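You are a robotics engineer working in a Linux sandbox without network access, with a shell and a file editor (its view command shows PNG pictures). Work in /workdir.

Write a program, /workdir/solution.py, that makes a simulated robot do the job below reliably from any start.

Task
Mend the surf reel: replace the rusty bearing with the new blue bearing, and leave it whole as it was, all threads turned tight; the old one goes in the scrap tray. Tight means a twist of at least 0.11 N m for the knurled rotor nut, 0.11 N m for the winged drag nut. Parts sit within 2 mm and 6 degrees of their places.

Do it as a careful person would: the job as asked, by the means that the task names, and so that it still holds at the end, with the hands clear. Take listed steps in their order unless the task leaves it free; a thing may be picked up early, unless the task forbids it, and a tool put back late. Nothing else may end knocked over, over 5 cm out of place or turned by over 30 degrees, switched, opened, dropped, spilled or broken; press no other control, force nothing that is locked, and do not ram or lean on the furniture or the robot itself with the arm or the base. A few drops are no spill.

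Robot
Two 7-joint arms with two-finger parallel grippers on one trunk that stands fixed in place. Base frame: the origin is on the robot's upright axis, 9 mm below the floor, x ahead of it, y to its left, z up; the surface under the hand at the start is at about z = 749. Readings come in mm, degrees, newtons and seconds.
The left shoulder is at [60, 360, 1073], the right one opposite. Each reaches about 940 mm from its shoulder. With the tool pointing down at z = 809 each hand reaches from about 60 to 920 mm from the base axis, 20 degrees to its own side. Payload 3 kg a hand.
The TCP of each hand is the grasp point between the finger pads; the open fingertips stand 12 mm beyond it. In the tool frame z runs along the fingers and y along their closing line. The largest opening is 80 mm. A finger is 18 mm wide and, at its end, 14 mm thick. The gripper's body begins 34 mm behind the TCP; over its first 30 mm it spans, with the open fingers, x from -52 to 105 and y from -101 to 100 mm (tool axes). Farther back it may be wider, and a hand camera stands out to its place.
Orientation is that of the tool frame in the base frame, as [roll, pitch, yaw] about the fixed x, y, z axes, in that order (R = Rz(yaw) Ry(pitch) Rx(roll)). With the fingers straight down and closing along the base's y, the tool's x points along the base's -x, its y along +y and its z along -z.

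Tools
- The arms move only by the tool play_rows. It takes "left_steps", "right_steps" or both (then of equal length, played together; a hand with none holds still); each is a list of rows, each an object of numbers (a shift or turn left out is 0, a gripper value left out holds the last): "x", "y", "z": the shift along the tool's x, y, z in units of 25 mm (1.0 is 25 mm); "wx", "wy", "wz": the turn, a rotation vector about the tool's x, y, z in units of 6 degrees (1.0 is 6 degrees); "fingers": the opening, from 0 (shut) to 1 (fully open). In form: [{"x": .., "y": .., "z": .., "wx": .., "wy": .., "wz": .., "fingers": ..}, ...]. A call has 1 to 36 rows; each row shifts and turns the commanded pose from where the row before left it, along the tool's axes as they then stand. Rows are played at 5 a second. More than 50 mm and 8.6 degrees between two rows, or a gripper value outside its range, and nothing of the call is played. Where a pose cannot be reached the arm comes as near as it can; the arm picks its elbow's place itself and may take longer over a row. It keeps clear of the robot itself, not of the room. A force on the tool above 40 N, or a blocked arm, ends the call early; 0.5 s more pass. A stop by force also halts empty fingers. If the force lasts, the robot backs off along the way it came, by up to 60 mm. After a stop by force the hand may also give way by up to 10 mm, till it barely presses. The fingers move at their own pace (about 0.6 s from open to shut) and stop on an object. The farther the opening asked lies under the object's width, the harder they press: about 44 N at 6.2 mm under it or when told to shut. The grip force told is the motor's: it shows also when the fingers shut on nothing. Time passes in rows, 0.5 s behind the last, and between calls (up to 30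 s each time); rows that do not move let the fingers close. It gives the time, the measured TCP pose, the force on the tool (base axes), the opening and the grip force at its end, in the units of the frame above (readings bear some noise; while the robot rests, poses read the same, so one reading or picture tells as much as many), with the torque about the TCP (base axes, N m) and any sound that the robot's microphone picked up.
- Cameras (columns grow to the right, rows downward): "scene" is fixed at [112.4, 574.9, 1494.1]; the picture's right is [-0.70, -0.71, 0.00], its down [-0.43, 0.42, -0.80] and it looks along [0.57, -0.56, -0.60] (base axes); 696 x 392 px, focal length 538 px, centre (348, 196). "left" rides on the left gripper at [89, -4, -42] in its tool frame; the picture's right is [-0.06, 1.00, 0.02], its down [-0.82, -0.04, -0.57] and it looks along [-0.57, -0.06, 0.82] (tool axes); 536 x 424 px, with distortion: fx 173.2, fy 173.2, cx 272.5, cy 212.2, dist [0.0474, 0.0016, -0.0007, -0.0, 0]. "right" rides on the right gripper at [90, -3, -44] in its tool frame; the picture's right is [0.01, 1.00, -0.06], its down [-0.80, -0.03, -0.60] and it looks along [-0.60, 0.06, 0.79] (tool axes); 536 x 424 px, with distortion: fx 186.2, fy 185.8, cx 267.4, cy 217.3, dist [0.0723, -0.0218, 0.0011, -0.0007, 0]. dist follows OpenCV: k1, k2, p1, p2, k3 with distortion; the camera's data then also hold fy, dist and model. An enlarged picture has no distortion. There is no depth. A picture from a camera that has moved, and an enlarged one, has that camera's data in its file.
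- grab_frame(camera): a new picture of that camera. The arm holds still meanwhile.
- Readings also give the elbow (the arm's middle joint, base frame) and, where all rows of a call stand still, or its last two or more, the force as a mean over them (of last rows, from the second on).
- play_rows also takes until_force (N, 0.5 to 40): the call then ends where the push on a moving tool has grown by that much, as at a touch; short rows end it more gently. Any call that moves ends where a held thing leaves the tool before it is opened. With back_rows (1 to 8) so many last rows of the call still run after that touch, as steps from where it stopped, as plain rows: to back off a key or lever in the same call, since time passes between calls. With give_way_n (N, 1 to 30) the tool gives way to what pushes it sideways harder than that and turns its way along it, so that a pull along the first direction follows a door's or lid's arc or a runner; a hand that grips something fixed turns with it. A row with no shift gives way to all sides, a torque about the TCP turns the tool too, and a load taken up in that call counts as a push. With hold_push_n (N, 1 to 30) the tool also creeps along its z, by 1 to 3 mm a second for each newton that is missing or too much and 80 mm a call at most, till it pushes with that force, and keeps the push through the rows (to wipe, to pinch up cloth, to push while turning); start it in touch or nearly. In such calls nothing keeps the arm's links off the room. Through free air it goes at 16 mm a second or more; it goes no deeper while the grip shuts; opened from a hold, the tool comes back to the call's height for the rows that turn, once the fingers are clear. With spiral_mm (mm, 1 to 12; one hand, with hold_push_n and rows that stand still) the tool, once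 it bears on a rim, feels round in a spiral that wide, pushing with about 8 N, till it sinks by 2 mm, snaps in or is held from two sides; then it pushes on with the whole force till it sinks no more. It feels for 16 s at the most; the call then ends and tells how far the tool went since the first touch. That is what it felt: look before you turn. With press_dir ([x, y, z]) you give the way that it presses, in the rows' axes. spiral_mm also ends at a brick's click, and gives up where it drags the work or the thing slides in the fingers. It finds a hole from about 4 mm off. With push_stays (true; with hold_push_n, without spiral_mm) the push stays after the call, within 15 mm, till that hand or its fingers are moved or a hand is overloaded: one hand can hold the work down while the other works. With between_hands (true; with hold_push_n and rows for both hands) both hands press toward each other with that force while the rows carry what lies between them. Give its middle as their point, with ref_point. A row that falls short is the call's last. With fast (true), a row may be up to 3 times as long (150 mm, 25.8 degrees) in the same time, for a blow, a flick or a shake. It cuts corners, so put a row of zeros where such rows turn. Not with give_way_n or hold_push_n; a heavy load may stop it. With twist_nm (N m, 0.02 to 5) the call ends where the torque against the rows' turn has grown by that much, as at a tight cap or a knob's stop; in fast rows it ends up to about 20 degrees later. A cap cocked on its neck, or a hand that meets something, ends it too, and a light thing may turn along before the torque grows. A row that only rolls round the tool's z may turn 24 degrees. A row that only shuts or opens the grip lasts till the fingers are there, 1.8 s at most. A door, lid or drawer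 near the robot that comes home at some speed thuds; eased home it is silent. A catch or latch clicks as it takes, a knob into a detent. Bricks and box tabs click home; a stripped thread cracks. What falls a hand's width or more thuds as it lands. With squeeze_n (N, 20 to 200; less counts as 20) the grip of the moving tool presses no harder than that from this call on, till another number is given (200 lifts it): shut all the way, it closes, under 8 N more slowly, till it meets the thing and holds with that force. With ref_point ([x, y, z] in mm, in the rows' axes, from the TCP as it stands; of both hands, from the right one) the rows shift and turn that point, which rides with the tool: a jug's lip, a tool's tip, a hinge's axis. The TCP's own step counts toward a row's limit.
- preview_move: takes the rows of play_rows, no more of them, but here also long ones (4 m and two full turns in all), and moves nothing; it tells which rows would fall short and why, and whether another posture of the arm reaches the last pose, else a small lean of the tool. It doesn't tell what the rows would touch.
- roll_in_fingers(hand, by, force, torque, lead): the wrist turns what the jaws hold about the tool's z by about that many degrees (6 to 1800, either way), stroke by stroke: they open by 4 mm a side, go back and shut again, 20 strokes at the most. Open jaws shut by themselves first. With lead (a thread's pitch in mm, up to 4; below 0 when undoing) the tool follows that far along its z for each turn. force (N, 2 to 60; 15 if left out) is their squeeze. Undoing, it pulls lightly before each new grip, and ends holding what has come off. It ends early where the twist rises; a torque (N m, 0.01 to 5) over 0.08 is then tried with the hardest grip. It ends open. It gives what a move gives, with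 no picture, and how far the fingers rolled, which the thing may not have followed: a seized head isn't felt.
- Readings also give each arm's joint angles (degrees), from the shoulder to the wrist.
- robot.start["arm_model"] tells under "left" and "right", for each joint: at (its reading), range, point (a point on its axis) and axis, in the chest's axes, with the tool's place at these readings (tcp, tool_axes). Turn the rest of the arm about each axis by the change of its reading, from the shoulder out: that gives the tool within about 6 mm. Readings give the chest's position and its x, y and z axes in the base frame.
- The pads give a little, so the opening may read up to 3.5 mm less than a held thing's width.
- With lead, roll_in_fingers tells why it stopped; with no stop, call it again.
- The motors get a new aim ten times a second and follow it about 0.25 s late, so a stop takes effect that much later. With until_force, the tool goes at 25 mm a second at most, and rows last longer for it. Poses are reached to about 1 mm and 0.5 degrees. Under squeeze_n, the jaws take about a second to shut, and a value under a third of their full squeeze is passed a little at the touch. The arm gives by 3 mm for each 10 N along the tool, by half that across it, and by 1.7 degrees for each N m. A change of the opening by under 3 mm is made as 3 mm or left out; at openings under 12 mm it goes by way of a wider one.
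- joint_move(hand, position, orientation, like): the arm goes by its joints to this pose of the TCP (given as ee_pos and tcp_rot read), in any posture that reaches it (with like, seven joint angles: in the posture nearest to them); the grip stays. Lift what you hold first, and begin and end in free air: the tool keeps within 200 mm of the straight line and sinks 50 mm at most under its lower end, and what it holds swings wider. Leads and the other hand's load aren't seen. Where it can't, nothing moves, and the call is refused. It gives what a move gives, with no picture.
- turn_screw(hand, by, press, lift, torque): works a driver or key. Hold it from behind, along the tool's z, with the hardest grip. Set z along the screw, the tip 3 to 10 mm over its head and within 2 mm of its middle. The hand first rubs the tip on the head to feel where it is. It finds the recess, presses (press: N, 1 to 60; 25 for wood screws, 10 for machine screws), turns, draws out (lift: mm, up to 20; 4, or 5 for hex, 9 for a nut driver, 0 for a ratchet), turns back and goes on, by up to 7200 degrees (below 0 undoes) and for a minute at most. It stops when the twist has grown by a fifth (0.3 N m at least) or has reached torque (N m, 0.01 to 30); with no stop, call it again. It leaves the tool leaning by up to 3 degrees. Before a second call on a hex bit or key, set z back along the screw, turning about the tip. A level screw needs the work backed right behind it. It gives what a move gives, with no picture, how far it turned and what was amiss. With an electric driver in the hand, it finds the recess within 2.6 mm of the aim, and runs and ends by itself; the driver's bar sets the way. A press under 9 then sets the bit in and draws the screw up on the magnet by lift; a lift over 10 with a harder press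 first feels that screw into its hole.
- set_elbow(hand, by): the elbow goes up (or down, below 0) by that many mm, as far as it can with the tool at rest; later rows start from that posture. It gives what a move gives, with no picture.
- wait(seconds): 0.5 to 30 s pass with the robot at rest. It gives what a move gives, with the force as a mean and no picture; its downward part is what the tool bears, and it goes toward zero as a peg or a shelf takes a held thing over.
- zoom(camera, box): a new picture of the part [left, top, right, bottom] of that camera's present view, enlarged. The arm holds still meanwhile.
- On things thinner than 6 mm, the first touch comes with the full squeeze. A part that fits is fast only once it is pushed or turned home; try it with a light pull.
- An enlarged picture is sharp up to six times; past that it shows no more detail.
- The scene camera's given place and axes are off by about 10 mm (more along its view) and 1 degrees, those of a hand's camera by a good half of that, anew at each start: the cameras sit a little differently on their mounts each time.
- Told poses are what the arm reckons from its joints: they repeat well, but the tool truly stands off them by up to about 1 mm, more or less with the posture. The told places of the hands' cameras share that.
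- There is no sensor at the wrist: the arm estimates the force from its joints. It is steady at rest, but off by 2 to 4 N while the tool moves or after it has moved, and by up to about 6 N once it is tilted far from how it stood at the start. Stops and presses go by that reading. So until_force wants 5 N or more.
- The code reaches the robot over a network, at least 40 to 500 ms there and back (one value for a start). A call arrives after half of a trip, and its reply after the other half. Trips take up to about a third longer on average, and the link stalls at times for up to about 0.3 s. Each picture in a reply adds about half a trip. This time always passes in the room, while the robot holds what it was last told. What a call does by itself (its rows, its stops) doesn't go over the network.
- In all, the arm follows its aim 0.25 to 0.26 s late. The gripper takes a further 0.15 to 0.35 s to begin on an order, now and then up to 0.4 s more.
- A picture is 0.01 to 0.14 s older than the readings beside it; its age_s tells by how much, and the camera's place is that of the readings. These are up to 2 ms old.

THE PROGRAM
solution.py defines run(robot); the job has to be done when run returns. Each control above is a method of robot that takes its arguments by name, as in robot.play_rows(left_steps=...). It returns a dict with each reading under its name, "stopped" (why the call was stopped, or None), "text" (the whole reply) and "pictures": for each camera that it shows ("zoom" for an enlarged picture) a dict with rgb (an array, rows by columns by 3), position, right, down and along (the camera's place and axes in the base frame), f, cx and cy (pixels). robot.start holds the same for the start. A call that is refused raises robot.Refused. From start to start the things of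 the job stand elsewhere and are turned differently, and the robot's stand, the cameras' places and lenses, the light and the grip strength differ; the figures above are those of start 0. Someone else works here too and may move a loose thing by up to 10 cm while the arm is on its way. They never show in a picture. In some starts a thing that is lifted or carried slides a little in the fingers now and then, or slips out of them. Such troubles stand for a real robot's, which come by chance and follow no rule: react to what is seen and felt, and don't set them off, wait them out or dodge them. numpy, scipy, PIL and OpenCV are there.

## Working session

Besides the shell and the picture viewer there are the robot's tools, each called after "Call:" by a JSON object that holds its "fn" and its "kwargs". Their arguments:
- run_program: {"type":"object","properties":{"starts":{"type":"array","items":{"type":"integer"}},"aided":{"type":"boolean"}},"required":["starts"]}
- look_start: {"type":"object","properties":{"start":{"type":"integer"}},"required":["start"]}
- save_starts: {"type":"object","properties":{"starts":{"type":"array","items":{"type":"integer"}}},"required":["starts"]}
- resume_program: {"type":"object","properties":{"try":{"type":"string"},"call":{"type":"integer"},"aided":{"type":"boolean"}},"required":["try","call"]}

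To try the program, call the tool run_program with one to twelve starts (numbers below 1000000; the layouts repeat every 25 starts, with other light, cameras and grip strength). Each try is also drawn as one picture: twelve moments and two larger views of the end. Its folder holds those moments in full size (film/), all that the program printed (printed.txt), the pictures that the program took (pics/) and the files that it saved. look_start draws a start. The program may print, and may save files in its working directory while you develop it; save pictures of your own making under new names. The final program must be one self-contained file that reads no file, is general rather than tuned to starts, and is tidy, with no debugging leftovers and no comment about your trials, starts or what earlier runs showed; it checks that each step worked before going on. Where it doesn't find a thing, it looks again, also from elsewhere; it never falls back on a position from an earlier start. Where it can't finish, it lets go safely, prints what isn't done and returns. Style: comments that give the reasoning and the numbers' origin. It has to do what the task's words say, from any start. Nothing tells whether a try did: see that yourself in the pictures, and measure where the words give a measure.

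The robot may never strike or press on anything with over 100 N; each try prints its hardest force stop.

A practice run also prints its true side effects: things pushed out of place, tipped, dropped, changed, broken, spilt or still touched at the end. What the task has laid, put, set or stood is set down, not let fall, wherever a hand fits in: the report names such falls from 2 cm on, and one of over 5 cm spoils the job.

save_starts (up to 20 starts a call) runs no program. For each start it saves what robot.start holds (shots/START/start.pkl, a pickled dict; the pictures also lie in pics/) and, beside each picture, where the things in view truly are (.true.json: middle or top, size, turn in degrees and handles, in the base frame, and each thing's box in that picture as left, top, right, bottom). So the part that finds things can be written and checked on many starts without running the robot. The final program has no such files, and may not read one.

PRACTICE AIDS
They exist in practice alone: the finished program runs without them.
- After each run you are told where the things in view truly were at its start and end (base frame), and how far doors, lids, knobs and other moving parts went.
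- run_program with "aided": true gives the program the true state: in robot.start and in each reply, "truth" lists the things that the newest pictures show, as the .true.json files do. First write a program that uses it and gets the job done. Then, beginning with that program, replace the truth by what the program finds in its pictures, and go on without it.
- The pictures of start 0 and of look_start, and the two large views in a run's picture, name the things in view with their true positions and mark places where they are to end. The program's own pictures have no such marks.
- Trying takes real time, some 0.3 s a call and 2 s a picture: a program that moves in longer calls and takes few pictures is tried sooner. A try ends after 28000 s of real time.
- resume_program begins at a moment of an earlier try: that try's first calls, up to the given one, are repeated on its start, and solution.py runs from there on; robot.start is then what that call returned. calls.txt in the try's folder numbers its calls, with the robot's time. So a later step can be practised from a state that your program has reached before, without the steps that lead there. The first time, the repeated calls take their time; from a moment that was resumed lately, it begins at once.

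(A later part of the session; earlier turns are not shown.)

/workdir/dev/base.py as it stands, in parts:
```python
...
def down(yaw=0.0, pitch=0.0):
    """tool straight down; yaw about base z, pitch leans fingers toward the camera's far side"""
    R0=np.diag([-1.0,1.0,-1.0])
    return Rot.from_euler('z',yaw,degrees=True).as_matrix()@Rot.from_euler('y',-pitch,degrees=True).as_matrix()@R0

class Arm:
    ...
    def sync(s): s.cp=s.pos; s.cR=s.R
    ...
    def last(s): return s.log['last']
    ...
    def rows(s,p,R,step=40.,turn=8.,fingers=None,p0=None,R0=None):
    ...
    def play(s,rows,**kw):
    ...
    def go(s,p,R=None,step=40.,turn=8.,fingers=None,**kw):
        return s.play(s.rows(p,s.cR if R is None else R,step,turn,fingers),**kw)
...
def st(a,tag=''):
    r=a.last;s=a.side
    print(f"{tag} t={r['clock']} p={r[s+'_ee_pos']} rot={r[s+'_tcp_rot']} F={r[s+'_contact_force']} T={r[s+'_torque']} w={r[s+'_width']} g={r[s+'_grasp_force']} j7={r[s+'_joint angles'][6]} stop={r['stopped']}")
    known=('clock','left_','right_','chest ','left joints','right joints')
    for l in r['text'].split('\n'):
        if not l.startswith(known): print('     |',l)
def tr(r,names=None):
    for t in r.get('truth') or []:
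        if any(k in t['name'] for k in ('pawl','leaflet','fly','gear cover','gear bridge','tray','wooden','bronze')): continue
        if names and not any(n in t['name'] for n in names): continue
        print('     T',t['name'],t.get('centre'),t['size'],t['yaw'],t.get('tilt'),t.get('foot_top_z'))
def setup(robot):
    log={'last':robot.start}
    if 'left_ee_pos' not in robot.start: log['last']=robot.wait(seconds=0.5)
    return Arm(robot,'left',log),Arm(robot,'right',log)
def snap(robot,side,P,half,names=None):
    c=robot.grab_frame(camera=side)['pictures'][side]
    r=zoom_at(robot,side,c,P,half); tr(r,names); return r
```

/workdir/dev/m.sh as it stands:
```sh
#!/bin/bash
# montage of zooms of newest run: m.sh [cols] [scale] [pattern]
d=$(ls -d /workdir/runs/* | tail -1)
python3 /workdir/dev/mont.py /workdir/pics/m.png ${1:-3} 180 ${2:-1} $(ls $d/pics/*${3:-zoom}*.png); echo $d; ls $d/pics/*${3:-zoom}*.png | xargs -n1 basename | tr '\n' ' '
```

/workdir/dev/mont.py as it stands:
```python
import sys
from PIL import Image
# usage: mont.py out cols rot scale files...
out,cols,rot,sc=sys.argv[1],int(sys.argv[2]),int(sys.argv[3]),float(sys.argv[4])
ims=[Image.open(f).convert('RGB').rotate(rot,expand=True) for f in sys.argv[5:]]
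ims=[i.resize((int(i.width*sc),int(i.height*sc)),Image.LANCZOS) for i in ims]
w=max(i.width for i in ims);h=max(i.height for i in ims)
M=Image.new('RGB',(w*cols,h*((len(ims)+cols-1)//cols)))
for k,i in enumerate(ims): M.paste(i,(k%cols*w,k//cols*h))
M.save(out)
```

Call:
{"fn": "resume_program", "kwargs": {"try": "010_start0", "call": 68, "aided": true}}

```text
start 0: the program ran to its end; ended at 160 s after 27 calls; force stops 0; side effects: none; picture: runs/011_start0/film.png
truly, at the start (base frame, mm): blue bearing middle [453.0, 65.0, 754.0], turned -21.0 degrees; surf reel rotor middle [607.0, 84.0, 861.0], turned -89.0 degrees; surf reel spool middle [599.0, 84.0, 881.0], turned -89.0 degrees; winged drag nut middle [599.0, 84.0, 915.0], turned -89.0 degrees; scrap tray top [666.0, -88.0, 753.0], turned -97.0 degrees
truly, at the end (base frame, mm): blue bearing middle [453.0, 65.0, 754.0], turned -21.0 degrees; surf reel rotor middle [607.0, 84.0, 861.0], turned -89.0 degrees; clicker gear middle [599.0, 84.0, 873.0], turned -89.0 degrees; red spool shim middle [599.0, 84.0, 878.0], turned -89.0 degrees; surf reel spool middle [490.0, 200.0, 773.0], turned -89.0 degrees; knurled rotor nut middle [599.0, 84.0, 861.0], turned -89.0 degrees; winged drag nut middle [560.0, 200.0, 758.0], turned 0.0 degrees; scrap tray top [666.0, -88.0, 753.0], turned -97.0 degrees; scrap tray middle [666.0, -88.0, 760.0], turned -97.0 degrees; surf reel leaflet middle [905.0, 20.0, 881.0], turned -78.0 degrees; gear cover middle [655.0, -363.0, 768.0], turned -112.0 degrees; pawl spring middle [619.0, 333.0, 753.0], turned -167.0 degrees; fly reel spool middle [717.0, 354.0, 769.0], turned -131.0 degrees; gear bridge middle [445.0, -410.0, 786.0], turned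 -110.0 degrees; red pawl middle [571.0, 435.0, 753.0], turned -19.0 degrees; pawl spring middle [636.0, 432.0, 753.0], turned -160.0 degrees
far along as the tool got
     | stopped in row 5 (left hand): the force on the tool changed by as much as was asked; the commanded pose now lies on the row's line, as far along as the tool got
grip t=145.3 p=[599.7, 84.4, 908.3] rot=[-179.9, 0.1, 179.9] F=[-0.6, 1.0, 4.5] T=[-0.05, 0.22, 0.03] w=54.1 g=28.9 j7=27.1 stop=None
     T surf reel spool [599.0, 84.0, 881.0] [57.0, 57.0, 49.0] -89.0 0 [857.0, 906.0]
lift t=146.9 p=[599.7, 84.1, 917.8] rot=[-179.9, 0.1, 179.8] F=[0.0, 1.3, 0.1] T=[-0.36, 0.19, -0.02] w=54.1 g=28.9 j7=27.1 stop=None
lift t=148.5 p=[599.4, 84.6, 984.8] rot=[-180.0, 0.0, 179.8] F=[-1.6, 0.7, -0.3] T=[0.02, 0.08, 0.18] w=54.1 g=28.8 j7=27.1 stop=None
     T red spool shim [599.0, 84.0, 878.0] [22.0, 22.0, 5.0] -89.0 0 [876.0, 881.0]
     T surf reel spool [599.0, 84.0, 958.0] [57.0, 57.0, 49.0] -89.0 0 [933.0, 982.0]
down t=154.1 p=[490.7, 200.0, 800.1] rot=[-179.9, 0.1, 179.9] F=[0.4, 0.9, 0.8] T=[-0.22, 0.12, 0.17] w=53.9 g=28.7 j7=19.5 stop=stopped in row 6 (left hand): the force on the tool changed by as much as was asked; the commanded pose now lies on the row's line, as far along as the tool got
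     | stopped in row 6 (left hand): the force on the tool changed by as much as was asked; the commanded pose now lies on the row's line, as far along as the tool got
     T blue bearing [453.0, 65.0, 754.0] [22.0, 22.0, 11.0] -21.0 0 [749.0, 760.0]
     T surf reel rotor [607.0, 84.0, 861.0] [80.0, 64.0, 56.0] -89.0 0 [833.0, 889.0]
     T clicker gear [599.0, 84.0, 873.0] [16.0, 16.0, 6.0] -89.0 0 [870.0, 876.0]
     T red spool shim [599.0, 84.0, 878.0] [22.0, 22.0, 5.0] -89.0 0 [876.0, 881.0]
     T surf reel spool [490.0, 200.0, 773.0] [57.0, 57.0, 49.0] -89.0 0 [749.0, 798.0]
     T knurled rotor nut [599.0, 84.0, 861.0] [21.0, 21.0, 13.0] -89.0 0 [855.0, 868.0]
     T winged drag nut [560.0, 200.0, 758.0] [34.0, 34.0, 19.0] 0.0 0 [749.0, 768.0]
     T blue bearing [453.0, 65.0, 754.0] [22.0, 22.0, 11.0] -21.0 0 [749.0, 760.0]
     T surf reel rotor [607.0, 84.0, 861.0] [80.0, 64.0, 56.0] -89.0 0 [833.0, 889.0]
     T clicker gear [599.0, 84.0, 873.0] [16.0, 16.0, 6.0] -89.0 0 [870.0, 876.0]
     T red spool shim [599.0, 84.0, 878.0] [22.0, 22.0, 5.0] -89.0 0 [876.0, 881.0]
     T surf reel spool [490.0, 200.0, 773.0] [57.0, 57.0, 49.0] -89.0 0 [749.0, 798.0]
     T knurled rotor nut [599.0, 84.0, 861.0] [21.0, 21.0, 13.0] -89.0 0 [855.0, 868.0]
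     T winged drag nut [560.0, 200.0, 758.0] [34.0, 34.0, 19.0] 0.0 0 [749.0, 768.0]
```

```bash
cd /workdir; dev/m.sh 3; tail -2 runs/011_start0/calls.txt
```

```text
/workdir/runs/011_start0
102_zoom.png 106_zoom.png 114_zoom.png 116_zoom.png 119_zoom.png 94 159.6 s grab_frame
95 159.7 s zoom
```

View /workdir/pics/m.png

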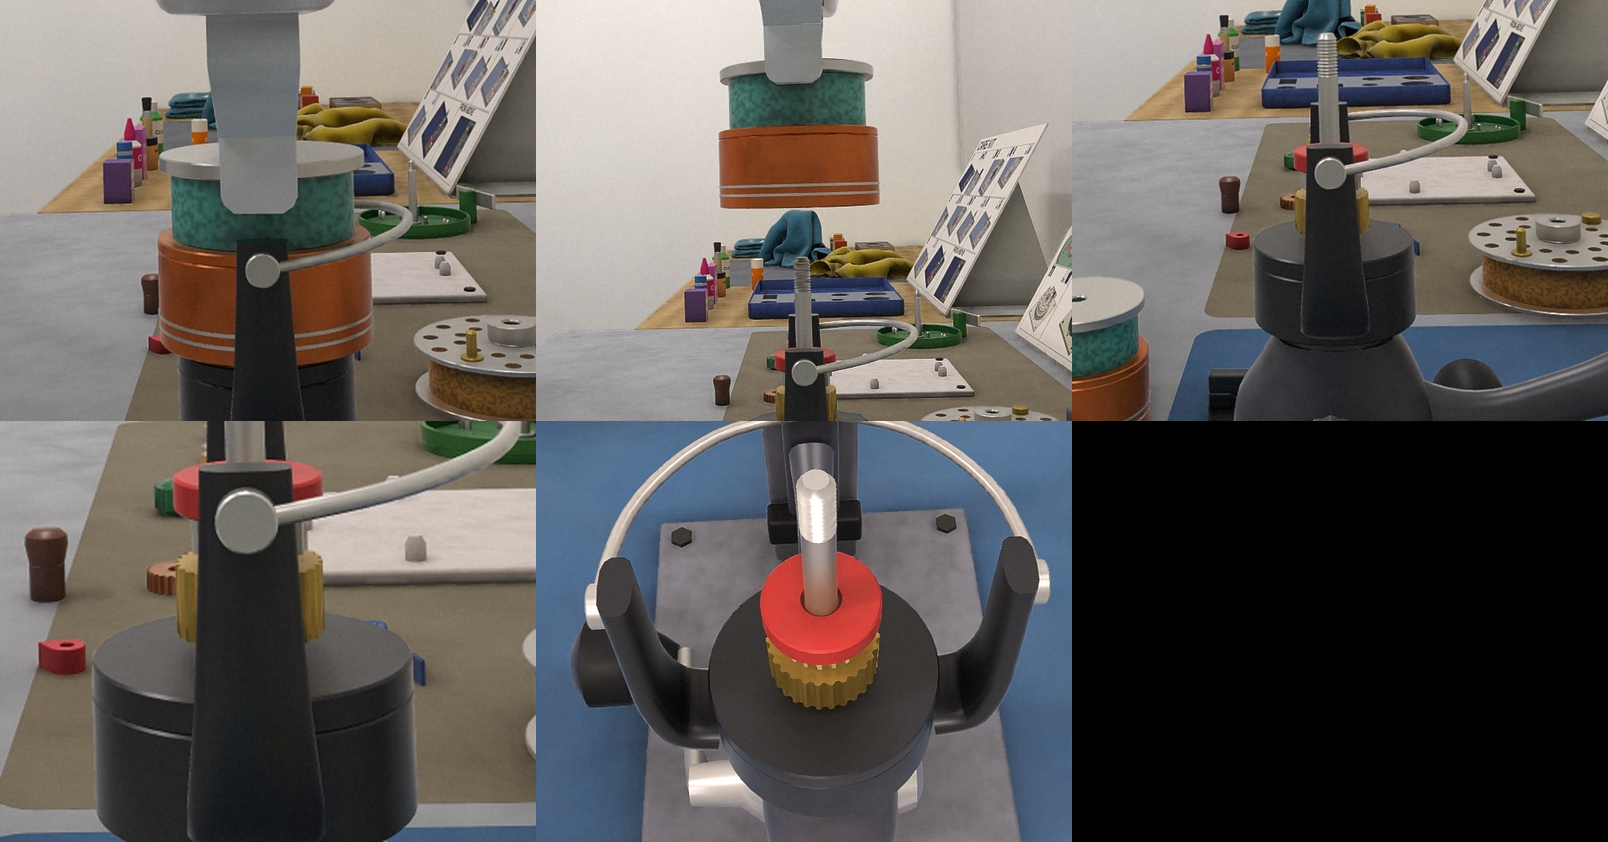

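```bash
cd /workdir; sed -i "s/if not l.startswith(known): print/if not l.startswith(known+('stopped in',)): print/; s/stop={r\['stopped'\]}\")/stop={(r['stopped'] or '')[:70]}\")/" dev/base.py; cat > dev/e1.py <<'E'
def run(robot):
    L,Rr=setup(robot)
    # shaft top by touch with shut fingers
    L.go([599,84,940],fingers=0);L.play([{}]*2)
    L.go([599,84,915],step=2,until_force=6);st(L,'shaft top')
    L.go([599,84,950],down(-90),fingers=30);L.play([{}]*2)
    L.go([599,84,900])
    L.go([599,84,868],step=2,until_force=8);st(L,'palm')
    snap(robot,'right',[599,84,890],45,['nut'])
    L.go([599,84,950]);L.go([599,84,950],down(0));L.go([599,84,900])
    L.go([599,84,868],step=2,until_force=8);st(L,'palm')
    snap(robot,'right',[599,84,890],45,['nut'])
    snap(robot,'left',[599,84,880],70,['nut'])
    L.go([599,84,950])
    L.go([520,30,950],fingers=0);L.go([520,30,780]);L.go([520,30,750],step=2,until_force=6);st(L,'table')
    L.go([520,30,950])
E
cat dev/base.py dev/e1.py > solution.py
```

```text
(no output)
```

Call:
{"fn": "resume_program", "kwargs": {"try": "011_start0", "call": 95, "aided": true}}

```text
start 0: the program ran to its end; ended at 190 s after 22 calls; force stops 0; side effects: none; picture: runs/012_start0/film.png
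truly, at the start (base frame, mm): blue bearing middle [453.0, 65.0, 754.0], turned -21.0 degrees; surf reel rotor middle [607.0, 84.0, 861.0], turned -89.0 degrees; surf reel spool middle [599.0, 84.0, 881.0], turned -89.0 degrees; winged drag nut middle [599.0, 84.0, 915.0], turned -89.0 degrees; scrap tray top [666.0, -88.0, 753.0], turned -97.0 degrees
truly, at the end (base frame, mm): blue bearing middle [453.0, 65.0, 754.0], turned -21.0 degrees; surf reel rotor middle [607.0, 84.0, 861.0], turned -89.0 degrees; clicker gear middle [599.0, 84.0, 873.0], turned -89.0 degrees; red spool shim middle [599.0, 84.0, 878.0], turned -89.0 degrees; surf reel spool middle [490.0, 200.0, 773.0], turned -89.0 degrees; knurled rotor nut middle [599.0, 84.0, 861.0], turned -89.0 degrees; winged drag nut middle [560.0, 200.0, 758.0], turned 0.0 degrees; scrap tray top [666.0, -88.0, 753.0], turned -97.0 degrees; scrap tray middle [666.0, -88.0, 760.0], turned -97.0 degrees; gear cover middle [655.0, -363.0, 768.0], turned -112.0 degrees; surf reel leaflet middle [905.0, 20.0, 881.0], turned -78.0 degrees; pawl spring middle [619.0, 333.0, 753.0], turned -167.0 degrees; gear bridge middle [445.0, -410.0, 786.0], turned -110.0 degrees; fly reel spool middle [717.0, 354.0, 769.0], turned -131.0 degrees
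shaft top t=164.5 p=[598.6, 84.6, 927.1] rot=[-179.8, 0.0, 179.9] F=[0.1, 0.2, 2.6] T=[0.1, 0.03, 0.38] w=0.0 g=28.1 j7=27.7 stop=stopped in row 10 (left hand): the force on the tool changed by as muc
palm t=172.7 p=[599.4, 83.0, 880.5] rot=[-179.9, 0.0, 90.1] F=[-0.3, 0.1, 0.2] T=[-0.12, 0.12, 0.24] w=30.1 g=0.1 j7=-56.6 stop=stopped in row 14 (left hand): the force on the tool changed by as muc
     T knurled rotor nut [599.0, 84.0, 861.0] [21.0, 21.0, 13.0] -89.0 0 [855.0, 868.0]
     T winged drag nut [560.0, 200.0, 758.0] [34.0, 34.0, 19.0] 0.0 0 [749.0, 768.0]
palm t=181.0 p=[599.1, 84.4, 880.5] rot=[179.8, 0.1, 180.0] F=[-0.2, -0.5, 1.7] T=[0.06, 0.16, 0.23] w=30.1 g=0.0 j7=29.1 stop=stopped in row 13 (left hand): the force on the tool changed by as muc
     T knurled rotor nut [599.0, 84.0, 861.0] [21.0, 21.0, 13.0] -89.0 0 [855.0, 868.0]
     T winged drag nut [560.0, 200.0, 758.0] [34.0, 34.0, 19.0] 0.0 0 [749.0, 768.0]
     T knurled rotor nut [599.0, 84.0, 861.0] [21.0, 21.0, 13.0] -89.0 0 [855.0, 868.0]
     T winged drag nut [560.0, 200.0, 758.0] [34.0, 34.0, 19.0] 0.0 0 [749.0, 768.0]
table t=188.4 p=[519.9, 30.6, 761.1] rot=[179.8, 0.4, 179.9] F=[-0.6, 0.4, -0.5] T=[0.07, 0.11, 0.3] w=0.0 g=22.5 j7=41.1 stop=stopped in row 12 (left hand): the force on the tool changed by as muc
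```

```bash
cd /workdir; dev/m.sh 3; tail -1 runs/012_start0/calls.txt
```

```text
/workdir/runs/012_start0
121_zoom.png 131_zoom.png 138_zoom.png 140_zoom.png 117 190.0 s play_rows
```

View /workdir/pics/m.png

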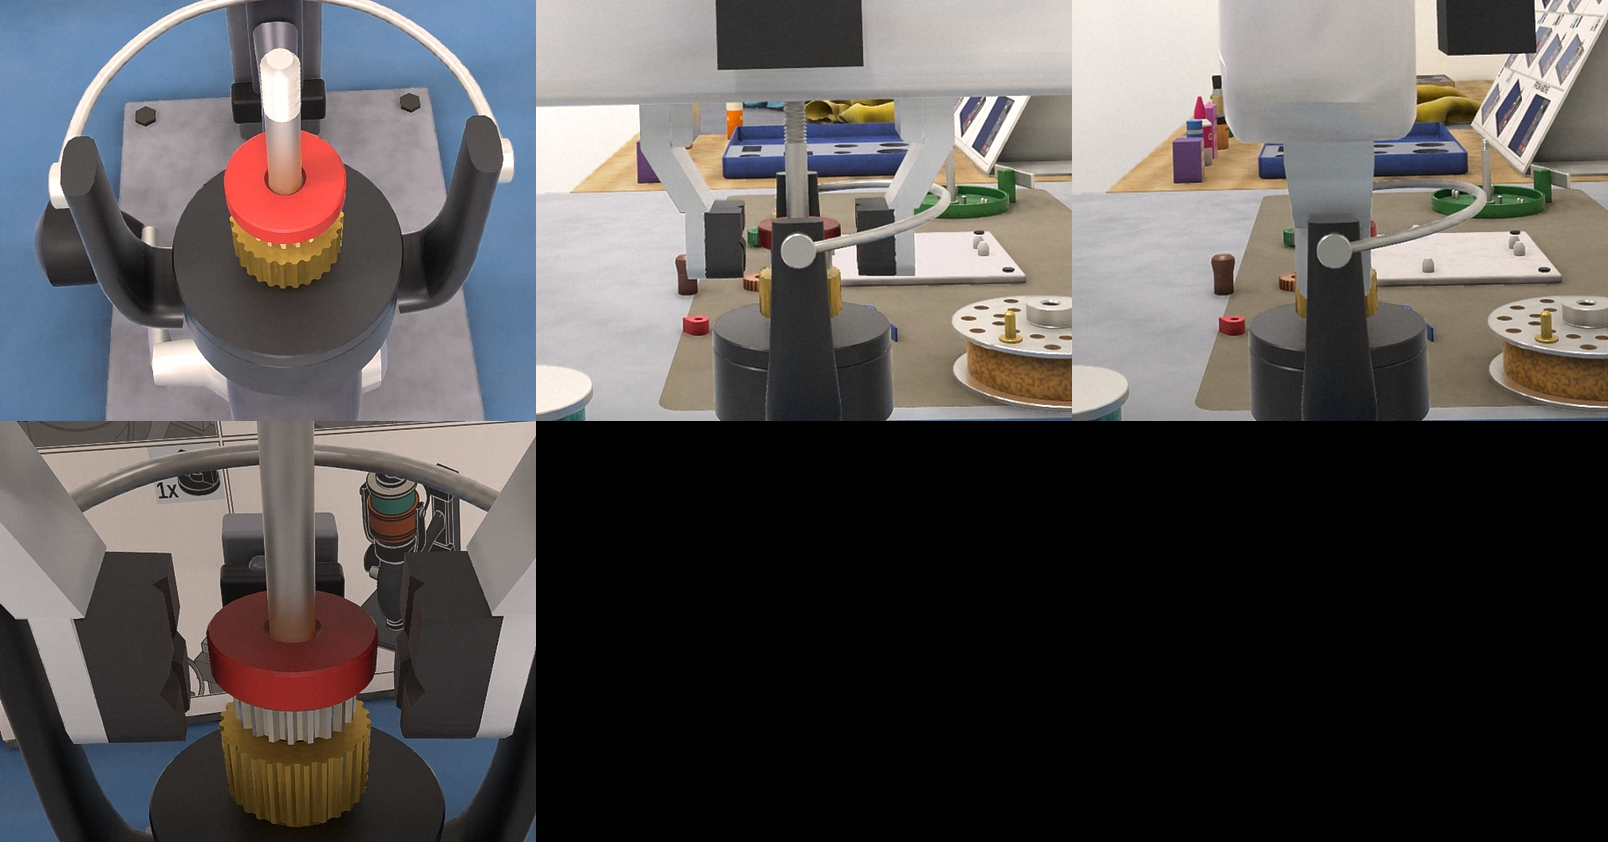

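```bash
cd /workdir; cat > dev/e1.py <<'E'
def run(robot):
    L,Rr=setup(robot)
    for name,zt,w,spot in (('shim',888.5,30,[520,-20]),('gear',882.8,26,[470,-20])):
        L.go([599,84,950],down(0),fingers=w);L.go([599,84,895]);L.go([599,84,zt],step=3)
        L.play([{'fingers':0}],squeeze_n=20);st(L,'grip')
        L.go([599,84,zt+6],step=3);L.go([599,84,950],step=15);st(L,'up')
        snap(robot,'left',L.pos,60,[name])
        L.go(spot+[950]);L.go(spot+[775]);L.go(spot+[755],step=3,until_force=6);st(L,'down')
        L.play([{'fingers':.5}]*2);L.go(spot+[950])
    L.go([560,84,960],down(0),fingers=80)
    snap(robot,'left',[599,84,870],50,['nut','rotor'])
    L.go([689,84,1000],down(0))
    snap(robot,'left',[599,84,870],60,['nut','rotor'])
    # hand outline from far away, side on
    L.go([599,184,1000],down(0),fingers=21)
    Rr.go([599,-200,1080],down(90,55))
    snap(robot,'right',[599,184,1040],45,['xx'])
    L.go([599,184,1000],down(-90))
    snap(robot,'right',[599,184,1040],45,['xx'])
    snap(robot,'right',[599,184,1010],30,['xx'])
    st(L);st(Rr)
E
cat dev/base.py dev/e1.py > solution.py
```

```text
(no output)
```

Call:
{"fn": "resume_program", "kwargs": {"try": "012_start0", "call": 117, "aided": true}}

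```text
start 0: the program ran to its end; ended at 230 s after 41 calls; force stops 1, the hardest at 57 N; side effects: none; picture: runs/013_start0/film.png
truly, at the start (base frame, mm): blue bearing middle [453.0, 65.0, 754.0], turned -21.0 degrees; surf reel rotor middle [607.0, 84.0, 861.0], turned -89.0 degrees; surf reel spool middle [599.0, 84.0, 881.0], turned -89.0 degrees; winged drag nut middle [599.0, 84.0, 915.0], turned -89.0 degrees; scrap tray top [666.0, -88.0, 753.0], turned -97.0 degrees
truly, at the end (base frame, mm): blue bearing middle [453.0, 65.0, 754.0], turned -21.0 degrees; surf reel rotor middle [607.0, 84.0, 861.0], turned -89.0 degrees; clicker gear middle [470.0, -19.0, 752.0], turned -89.0 degrees; red spool shim middle [529.0, -14.0, 751.0], turned -90.0 degrees; surf reel spool middle [490.0, 200.0, 773.0], turned -89.0 degrees; knurled rotor nut middle [599.0, 84.0, 861.0], turned -89.0 degrees; winged drag nut middle [560.0, 200.0, 758.0], turned 0.0 degrees; scrap tray top [666.0, -88.0, 753.0], turned -97.0 degrees; pawl spring middle [619.0, 333.0, 753.0], turned -167.0 degrees; fly reel spool middle [717.0, 354.0, 769.0], turned -131.0 degrees; gear cover middle [655.0, -363.0, 768.0], turned -112.0 degrees; scrap tray middle [666.0, -88.0, 760.0], turned -97.0 degrees; pawl spring middle [636.0, 432.0, 753.0], turned -160.0 degrees; surf reel leaflet middle [905.0, 20.0, 881.0], turned -78.0 degrees
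grip t=194.9 p=[599.5, 83.9, 888.1] rot=[180.0, -0.1, 179.9] F=[0.1, 0.4, 0.9] T=[0.16, 0.2, 0.37] w=20.8 g=17.8 j7=28.9 stop=
up t=197.2 p=[598.9, 83.7, 949.8] rot=[180.0, -0.1, 179.9] F=[-0.7, 0.7, 2.0] T=[-0.17, 0.27, 0.06] w=20.8 g=18.0 j7=28.4 stop=
     T red spool shim [598.0, 84.0, 940.0] [22.0, 22.0, 5.0] -91.0 0 [938.0, 943.0]
down t=201.3 p=[531.7, -17.5, 921.7] rot=[-172.0, 2.3, -178.3] F=[-0.8, -0.2, 1.2] T=[-0.19, 0.03, 0.05] w=20.8 g=17.3 j7=37.3 stop=stopped in row 4 (left hand): the force on the tool changed by as much
     | stops so far: 1, the hardest at 57 N
grip t=209.4 p=[598.9, 84.4, 883.5] rot=[179.7, -0.1, 180.0] F=[0.5, -0.4, 2.7] T=[0.01, 0.23, 0.29] w=14.2 g=17.5 j7=30.0 stop=
     | stops so far: 1, the hardest at 57 N
up t=212.1 p=[598.6, 83.9, 950.4] rot=[179.7, -0.1, 180.0] F=[-0.3, 0.4, 2.0] T=[-0.24, 0.27, 0.1] w=14.2 g=16.7 j7=29.2 stop=
     | stops so far: 1, the hardest at 57 N
     T clicker gear [599.0, 84.0, 940.0] [16.0, 16.0, 6.0] -89.0 0 [937.0, 943.0]
down t=217.2 p=[469.5, -18.5, 762.2] rot=[179.7, -0.1, 180.0] F=[0.6, 0.8, 0.0] T=[-0.12, 0.13, 0.24] w=14.2 g=16.9 j7=50.7 stop=stopped in row 6 (left hand): the force on the tool changed by as much
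     | stops so far: 1, the hardest at 57 N
     T surf reel rotor [607.0, 84.0, 861.0] [80.0, 64.0, 56.0] -89.0 0 [833.0, 889.0]
     T knurled rotor nut [599.0, 84.0, 861.0] [21.0, 21.0, 13.0] -89.0 0 [855.0, 868.0]
     T winged drag nut [560.0, 200.0, 758.0] [34.0, 34.0, 19.0] 0.0 0 [749.0, 768.0]
     T surf reel rotor [607.0, 84.0, 861.0] [80.0, 64.0, 56.0] -89.0 0 [833.0, 889.0]
     T knurled rotor nut [599.0, 84.0, 861.0] [21.0, 21.0, 13.0] -89.0 0 [855.0, 868.0]
     T winged drag nut [560.0, 200.0, 758.0] [34.0, 34.0, 19.0] 0.0 0 [749.0, 768.0]
 t=229.4 p=[598.3, 183.1, 1000.7] rot=[179.9, -0.1, 89.7] F=[-0.7, 1.1, 0.2] T=[-0.17, 0.05, 0.08] w=21.0 g=0.0 j7=-70.8 stop=
     | stops so far: 1, the hardest at 57 N
 t=229.4 p=[597.2, -208.9, 1065.9] rot=[-176.8, 53.5, -86.1] F=[-0.2, -0.5, -0.6] T=[0.17, -0.13, -0.1] w=80.0 g=0.1 j7=-122.2 stop=
     | stops so far: 1, the hardest at 57 N
```

```bash
cd /workdir; dev/m.sh 4 ; tail -1 $(ls -d runs/*|tail -1)/calls.txt
```

```text
/workdir/runs/013_start0
156_zoom.png 171_zoom.png 180_zoom.png 183_zoom.png 187_zoom.png 190_zoom.png 192_zoom.png 158 229.7 s zoom
```

View /workdir/pics/m.png

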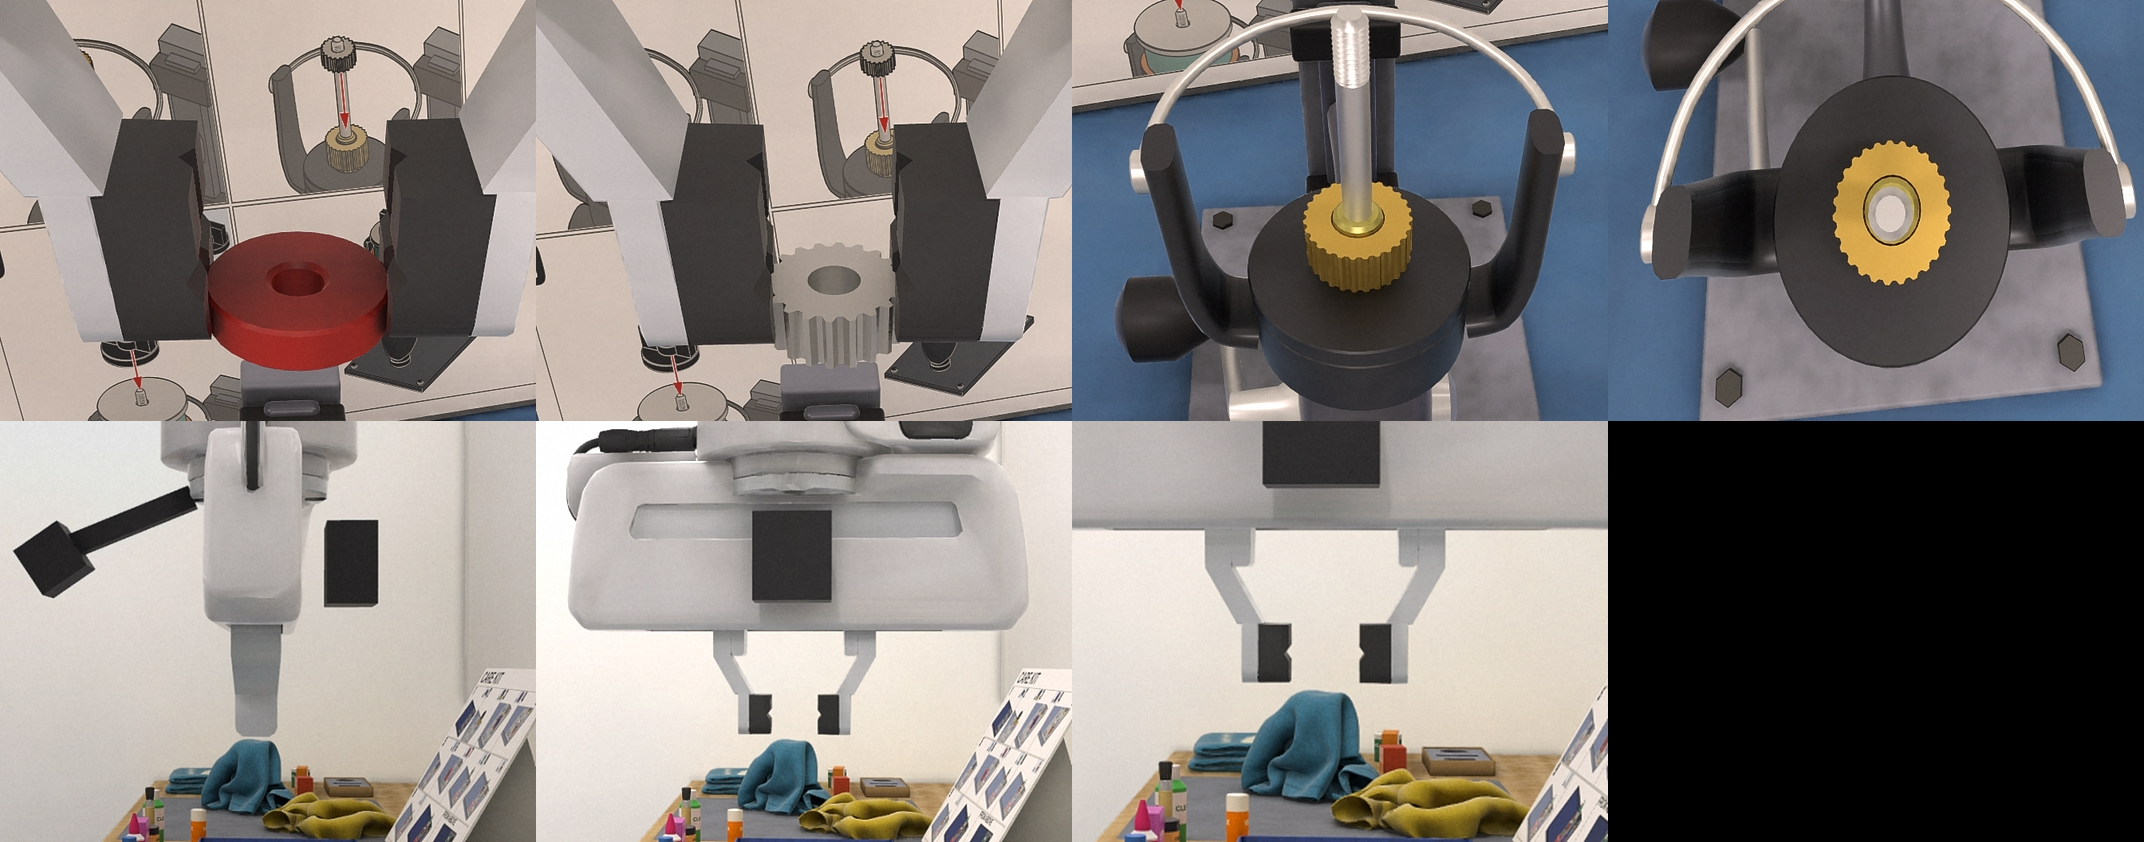

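```bash
cd /workdir; sed -i "s/known+('stopped in',)/known+('stopped in','stops so far')/" dev/base.py; cat >> dev/base.py <<'E'
def tilt(az,th):
    """camera-up tool leaning by th, fingers pointing toward azimuth az"""
    return down(az+180,-th)
E
cat > dev/e1.py <<'E'
def run(robot):
    L,Rr=setup(robot)
    Rr.go([599,-200,1040],down(90,55))
    L.go([599,118,950],down(0),fingers=20)
    L.go([599,118,893],step=10)
    L.play([{'fingers':0}],squeeze_n=20);st(L,'arm grip')
    L.play([{'wz':-0.3}]*6,ref_point=[0,-34,0],until_force=10);st(L,'turn');L.sync()
    snap(robot,'right',[599,84,880],30,['nut','rotor'])
    L.play([{'fingers':.25}]);L.go([599,118,1000])
    for az in (0,-30,-60,30):
      for th in (45,60,75,90):
        R=tilt(az,th)
        try:
            r=robot.preview_move(left_steps=L.rows([599,84,862],R,step=4000,turn=360))
            print(az,th,r['text'][:330])
        except robot.Refused as e: print(az,th,'ref',e)
E
cat dev/base.py dev/e1.py > solution.py
```

```text
(no output)
```

Call:
{"fn": "resume_program", "kwargs": {"try": "013_start0", "call": 158, "aided": true}}

```text
start 0: the program ran to its end; ended at 243 s after 25 calls; force stops 1, the hardest at 57 N; side effects: none; picture: runs/014_start0/film.png
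truly, at the start (base frame, mm): blue bearing middle [453.0, 65.0, 754.0], turned -21.0 degrees; surf reel rotor middle [607.0, 84.0, 861.0], turned -89.0 degrees; surf reel spool middle [599.0, 84.0, 881.0], turned -89.0 degrees; winged drag nut middle [599.0, 84.0, 915.0], turned -89.0 degrees; scrap tray top [666.0, -88.0, 753.0], turned -97.0 degrees
truly, at the end (base frame, mm): blue bearing middle [453.0, 65.0, 754.0], turned -21.0 degrees; surf reel rotor middle [607.0, 84.0, 861.0], turned -89.0 degrees; clicker gear middle [470.0, -19.0, 752.0], turned -89.0 degrees; red spool shim middle [529.0, -14.0, 751.0], turned -90.0 degrees; surf reel spool middle [490.0, 200.0, 773.0], turned -89.0 degrees; knurled rotor nut middle [599.0, 84.0, 861.0], turned -89.0 degrees; winged drag nut middle [560.0, 200.0, 758.0], turned 0.0 degrees; scrap tray top [666.0, -88.0, 753.0], turned -97.0 degrees; scrap tray middle [666.0, -88.0, 760.0], turned -97.0 degrees; pawl spring middle [619.0, 333.0, 753.0], turned -167.0 degrees; fly reel spool middle [717.0, 354.0, 769.0], turned -131.0 degrees; surf reel leaflet middle [905.0, 20.0, 881.0], turned -78.0 degrees; gear bridge middle [445.0, -410.0, 786.0], turned -110.0 degrees; red pawl middle [571.0, 435.0, 753.0], turned -19.0 degrees; red pawl middle [530.0, 432.0, 753.0], turned -20.0 degrees; pawl spring middle [636.0, 432.0, 753.0], turned -160.0 degrees
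arm grip t=237.2 p=[599.3, 119.5, 893.2] rot=[179.8, -0.2, -179.7] F=[-0.5, 4.0, 2.6] T=[-0.02, 0.02, 0.41] w=7.2 g=34.0 j7=25.9 stop=
turn t=239.2 p=[598.1, 119.8, 893.1] rot=[179.9, 0.3, -170.7] F=[1.3, 3.6, 1.4] T=[-0.04, 0.15, 0.07] w=7.4 g=33.8 j7=34.6 stop=stopped in row 6 (left hand): the force on the tool changed by as much
     T surf reel rotor [607.0, 84.0, 861.0] [80.0, 64.0, 56.0] -89.0 1 [832.0, 890.0]
     T knurled rotor nut [599.0, 84.0, 862.0] [21.0, 21.0, 13.0] -89.0 0 [855.0, 868.0]
     T winged drag nut [560.0, 200.0, 758.0] [34.0, 34.0, 19.0] 0.0 0 [749.0, 768.0]
0 45 every row is in reach
0 60 every row is in reach
0 75 left hand would fall short: row 1 (row 1: joint 5 at its end (1 is at the shoulder); short by 40.0 mm and 49.0 degrees; another posture of the arm reaches the last pose)
0 90 left hand would fall short: row 1 (row 1: joint 5 at its end (1 is at the shoulder); short by 45.0 mm and 56.0 degrees; another posture of the arm reaches the last pose)
-30 45 every row is in reach
-30 60 every row is in reach
-30 75 left hand would fall short: row 1 (row 1: joint 5 at its end (1 is at the shoulder); short by 10.0 mm and 10.0 degrees; no clear posture reaches the last pose from here; it does with the tool turned by [3.0, -2.0, 14.0] degrees about the base axes)
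-30 90 every row is in reach
-60 45 every row is in reach
-60 60 every row is in reach
-60 75 every row is in reach
-60 90 every row is in reach
30 45 every row is in reach
30 60 every row is in reach
30 75 every row is in reach
30 90 every row is in reach
```

```bash
cd /workdir; cat $(ls -d runs/*|tail -1)/printed.txt | cut -c1-330 | head -30
```

```text
arm grip t=237.2 p=[599.3, 119.5, 893.2] rot=[179.8, -0.2, -179.7] F=[-0.5, 4.0, 2.6] T=[-0.02, 0.02, 0.41] w=7.2 g=34.0 j7=25.9 stop=
turn t=239.2 p=[598.1, 119.8, 893.1] rot=[179.9, 0.3, -170.7] F=[1.3, 3.6, 1.4] T=[-0.04, 0.15, 0.07] w=7.4 g=33.8 j7=34.6 stop=stopped in row 6 (left hand): the force on the tool changed by as much
     T surf reel rotor [607.0, 84.0, 861.0] [80.0, 64.0, 56.0] -89.0 1 [832.0, 890.0]
     T knurled rotor nut [599.0, 84.0, 862.0] [21.0, 21.0, 13.0] -89.0 0 [855.0, 868.0]
     T winged drag nut [560.0, 200.0, 758.0] [34.0, 34.0, 19.0] 0.0 0 [749.0, 768.0]
0 45 every row is in reach
0 60 every row is in reach
0 75 left hand would fall short: row 1 (row 1: joint 5 at its end (1 is at the shoulder); short by 40.0 mm and 49.0 degrees; another posture of the arm reaches the last pose)
0 90 left hand would fall short: row 1 (row 1: joint 5 at its end (1 is at the shoulder); short by 45.0 mm and 56.0 degrees; another posture of the arm reaches the last pose)
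-30 45 every row is in reach
-30 60 every row is in reach
-30 75 left hand would fall short: row 1 (row 1: joint 5 at its end (1 is at the shoulder); short by 10.0 mm and 10.0 degrees; no clear posture reaches the last pose from here; it does with the tool turned by [3.0, -2.0, 14.0] degrees about the base axes)
-30 90 every row is in reach
-60 45 every row is in reach
-60 60 every row is in reach
-60 75 every row is in reach
-60 90 every row is in reach
30 45 every row is in reach
30 60 every row is in reach
30 75 every row is in reach
30 90 every row is in reach
```

```bash
cd /workdir; cat > dev/coll.py <<'E'
import numpy as np,sys
sys.path.insert(0,'dev')
from base import *
# obstacle points in reel frame (axis at 0, z rel. table), bail toward +x
def obstacles():
    P=[]
    for z in np.arange(92,140.1,1.5):
        hw=8.2-(z-92)/48*2.5
        rin=31.2 if z>108 else 31.2-(108-z)*0.6
        for x in np.linspace(-hw,hw,7):
            for y in (rin,35,39.8):
                P+= [(x,y,z),(x,-y,z)]
    for a in np.radians(np.arange(-90,91,2)):
        for d in((0,1.5),(0,-1.5),(-1.5,0)):
            P.append(((38.5+d[0])*np.cos(a),(38.5+d[0])*np.sin(a),133+5*np.cos(a)+d[1]))
    for a in np.radians(np.arange(0,360,6)):
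        for r in (12,17,22): P.append((r*np.cos(a),r*np.sin(a),106))
    return np.array(P)
def shaft(z0=122):
    return np.array([(3*np.cos(a),3*np.sin(a),z) for a in np.radians(np.arange(0,360,30)) for z in np.arange(z0,166.1,2)])
def box(q,lo,hi):
    d=np.maximum(np.array(lo)-q,q-np.array(hi)); return np.linalg.norm(np.maximum(d,0),axis=1)+np.minimum(d.max(1),0)
def dist(P,p,R,w,fing=True):
    q=(P-p)@R
    s=12-q[:,2]; t=np.clip(14+(s-19)*12/18,14,26); tin=np.clip((s-19)*0.7+9,9,19)*(s>18.5)*(s<36)+ (s>=36)*11
    ay=abs(q[:,1])-w/2
    d=np.stack([abs(q[:,0])-9.5,np.maximum(tin-ay,(ay-t)*np.where((s>19)&(s<37),.83,1)),np.maximum(-s,s-47)],1)
    df=np.linalg.norm(np.maximum(d,0),axis=1)+np.minimum(d.max(1),0)
    dp=box(q,(-20,-101,-100),(20,100,-34.5)); db=box(q,(-52,-16,-80),(-30,16,-43))
    dc=np.linalg.norm(q-(87,0,-62),axis=1)-19
    return df.min(),dp.min(),min(db.min(),dc.min())
if __name__=='__main__':
  O=obstacles();S=shaft()
  for th in (35,45,55,65,75,90):
    best=[]
    for zc in (3,6,8):      # tool z of the point on the axis
     for h in (114,116,118):
      for xc in (-4,0,4):
        ok=[]
        for az in range(0,50):
            R=tilt(az,th);p=np.array([0,0,h])-R@np.array([xc,0,zc])
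            d=dist(O,p,R,25);ds=dist(S,p,R,20)
            if min(d)<1 or min(ds[1:])<1.5: break
            ok.append(az)
        best.append((len(ok)-1,zc,h,xc))
    best.sort(reverse=True);print(th,best[:7], [b for b in best if b[1]==3][:2])
E
python3 dev/coll.py
```

```text
35 [(-1, 8, 118, 4), (-1, 8, 118, 0), (-1, 8, 118, -4), (-1, 8, 116, 4), (-1, 8, 116, 0), (-1, 8, 116, -4), (-1, 8, 114, 4)] [(-1, 3, 118, 4), (-1, 3, 118, 0)]
45 [(2, 8, 118, 0), (1, 8, 118, -4), (0, 6, 118, 0), (-1, 8, 118, 4), (-1, 8, 116, 4), (-1, 8, 116, 0), (-1, 8, 116, -4)] [(-1, 3, 118, 4), (-1, 3, 118, 0)]
55 [(7, 8, 118, 0), (4, 8, 118, -4), (4, 8, 116, -4), (4, 8, 114, -4), (2, 6, 118, -4), (2, 6, 116, -4), (-1, 8, 118, 4)] [(-1, 3, 118, 4), (-1, 3, 118, 0)]
65 [(11, 8, 118, 0), (9, 8, 118, -4), (9, 8, 116, -4), (9, 8, 114, -4), (7, 6, 118, -4), (6, 6, 116, -4), (3, 3, 118, -4)] [(3, 3, 118, -4), (3, 3, 116, -4)]
75 [(14, 8, 118, 0), (13, 8, 118, -4), (13, 8, 116, -4), (12, 8, 114, -4), (11, 6, 118, 0), (10, 6, 118, -4), (10, 6, 116, -4)] [(7, 3, 118, -4), (6, 3, 116, -4)]
90 [(16, 8, 118, -4), (15, 8, 118, 0), (15, 8, 116, -4), (15, 8, 114, -4), (13, 6, 118, 0), (13, 6, 118, -4), (13, 6, 116, -4)] [(10, 3, 118, -4), (10, 3, 116, -4)]
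```

```bash
cd /workdir; cat > dev/e1.py <<'E'
def run(robot):
    L,Rr=setup(robot)
    L.go([599,84,960],down(0),fingers=21)
    for yaw in (0,-180):
        L.go([585,84,960],down(-90));L.go([585,84,960],down(yaw))
        for off in (12,15,17,19,21,23,25):
            L.go([599-off,84,886]);L.go([599-off,84,871],step=2,until_force=6)
            print(yaw,off,L.pos,L.last['stopped'] is not None)
            L.go([599-off,84,886])
        L.go([585,84,960])
E
cat dev/base.py dev/e1.py > solution.py; tail -1 runs/014_start0/calls.txt; grep -n preview runs/014_start0/calls.txt | head -1
```

```text
183 242.7 s preview_move
168:168 241.8 s preview_move
```

Call:
{"fn": "resume_program", "kwargs": {"try": "014_start0", "call": 167, "aided": true}}

```text
start 0: the program ran to its end; ended at 306 s after 49 calls; force stops 0; side effects: none; picture: runs/015_start0/film.png
truly, at the start (base frame, mm): blue bearing middle [453.0, 65.0, 754.0], turned -21.0 degrees; surf reel rotor middle [607.0, 84.0, 861.0], turned -89.0 degrees; surf reel spool middle [599.0, 84.0, 881.0], turned -89.0 degrees; winged drag nut middle [599.0, 84.0, 915.0], turned -89.0 degrees; scrap tray top [666.0, -88.0, 753.0], turned -97.0 degrees
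truly, at the end (base frame, mm): blue bearing middle [453.0, 65.0, 754.0], turned -21.0 degrees; surf reel rotor middle [607.0, 84.0, 861.0], turned -89.0 degrees; clicker gear middle [470.0, -19.0, 752.0], turned -89.0 degrees; red spool shim middle [529.0, -14.0, 751.0], turned -90.0 degrees; surf reel spool middle [490.0, 200.0, 773.0], turned -89.0 degrees; knurled rotor nut middle [599.0, 84.0, 861.0], turned -89.0 degrees; winged drag nut middle [560.0, 200.0, 758.0], turned 0.0 degrees; scrap tray top [666.0, -88.0, 753.0], turned -97.0 degrees; scrap tray middle [666.0, -88.0, 760.0], turned -97.0 degrees; gear cover middle [655.0, -363.0, 768.0], turned -112.0 degrees; pawl spring middle [619.0, 333.0, 753.0], turned -167.0 degrees; surf reel leaflet middle [905.0, 20.0, 881.0], turned -78.0 degrees; fly reel spool middle [717.0, 354.0, 769.0], turned -131.0 degrees; white spacer sleeve middle [693.0, -496.0, 757.0], turned -52.0 degrees; red sealed bearing middle [606.0, -508.0, 754.0], turned -85.0 degrees; pinion gear middle [479.0, -505.0, 756.0], turned -137.0 degrees
0 12 [587.4  83.9 880.3] True
0 15 [583.9  84.  880.5] True
0 17 [582.2  83.9 879.9] True
0 19 [580.1  83.8 878.5] True
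0 21 [577.8  84.  870.1] False
0 23 [576.1  84.  870. ] False
0 25 [574.8  84.1 870.8] False
-180 12 [587.6  84.  880.2] True
-180 15 [583.7  84.2 880.2] True
-180 17 [581.9  84.5 880. ] True
-180 19 [579.7  83.8 878.2] True
-180 21 [577.8  83.9 870.4] False
-180 23 [576.6  83.5 870.8] False
-180 25 [574.2  83.8 870.6] False
```

```bash
cd /workdir; cat >> dev/base.py <<'E'
def pose_at(P,R,local): return np.array(P,float)-R@np.array(local,float)
def cone_rows(a,axis_xy,deg,dz=0,turn=8.0,p0=None,R0=None):
    p=a.cp if p0 is None else p0;R=a.cR if R0 is None else R0
    n=int(math.ceil(abs(deg)/turn));Q=Rot.from_euler('z',deg/n,degrees=True).as_matrix();c=np.array([axis_xy[0],axis_xy[1],0.])
    out=[]
    for i in range(n):
        p2=c+Q@(p-c)+[0,0,dz/n];R2=Q@R
        out+=a.rows(p2,R2,step=1e3,turn=1e3,p0=p,R0=R);p,R=p2,R2
    return out
E
cat > dev/e1.py <<'E'
def run(robot):
    L,Rr=setup(robot)
    A=[599.2,84.2]
    L.go([599,84,960],down(-90),fingers=27)
    R=down(-90,25);loc=[5,0,12]
    L.go(pose_at(A+[940],R,loc),R);L.go(pose_at(A+[875],R,loc),step=15)
    L.go(pose_at(A+[861],R,loc),step=1.5,until_force=6);st(L,'palm')
    z=(L.pos+L.R@loc)[2];print('tip z',z)
    L.go(pose_at(A+[z+.6],R,loc));L.play([{}]*2);st(L)
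    snap(robot,'left',A+[870],55,['nut','rotor'])
    snap(robot,'right',A+[885],30,['xx'])
    for k in range(6):
        L.play(cone_rows(L,A,-10,turn=5)+[{}]*2,until_force=6);st(L,'sweep')
    snap(robot,'right',A+[885],30,['nut','rotor'])
    L.play([{'fingers':0}],squeeze_n=25);st(L,'grip')
    snap(robot,'left',A+[870],55,['nut','rotor'])
    for k in range(3):
        L.play(cone_rows(L,A,40,turn=5)+[{}]*2);st(L,'undo')
        tr(robot.grab_frame(camera='left'),['nut','rotor'])
    snap(robot,'right',A+[885],30,['nut','rotor'])
E
cat dev/base.py dev/e1.py > solution.py
```

```text
(no output)
```

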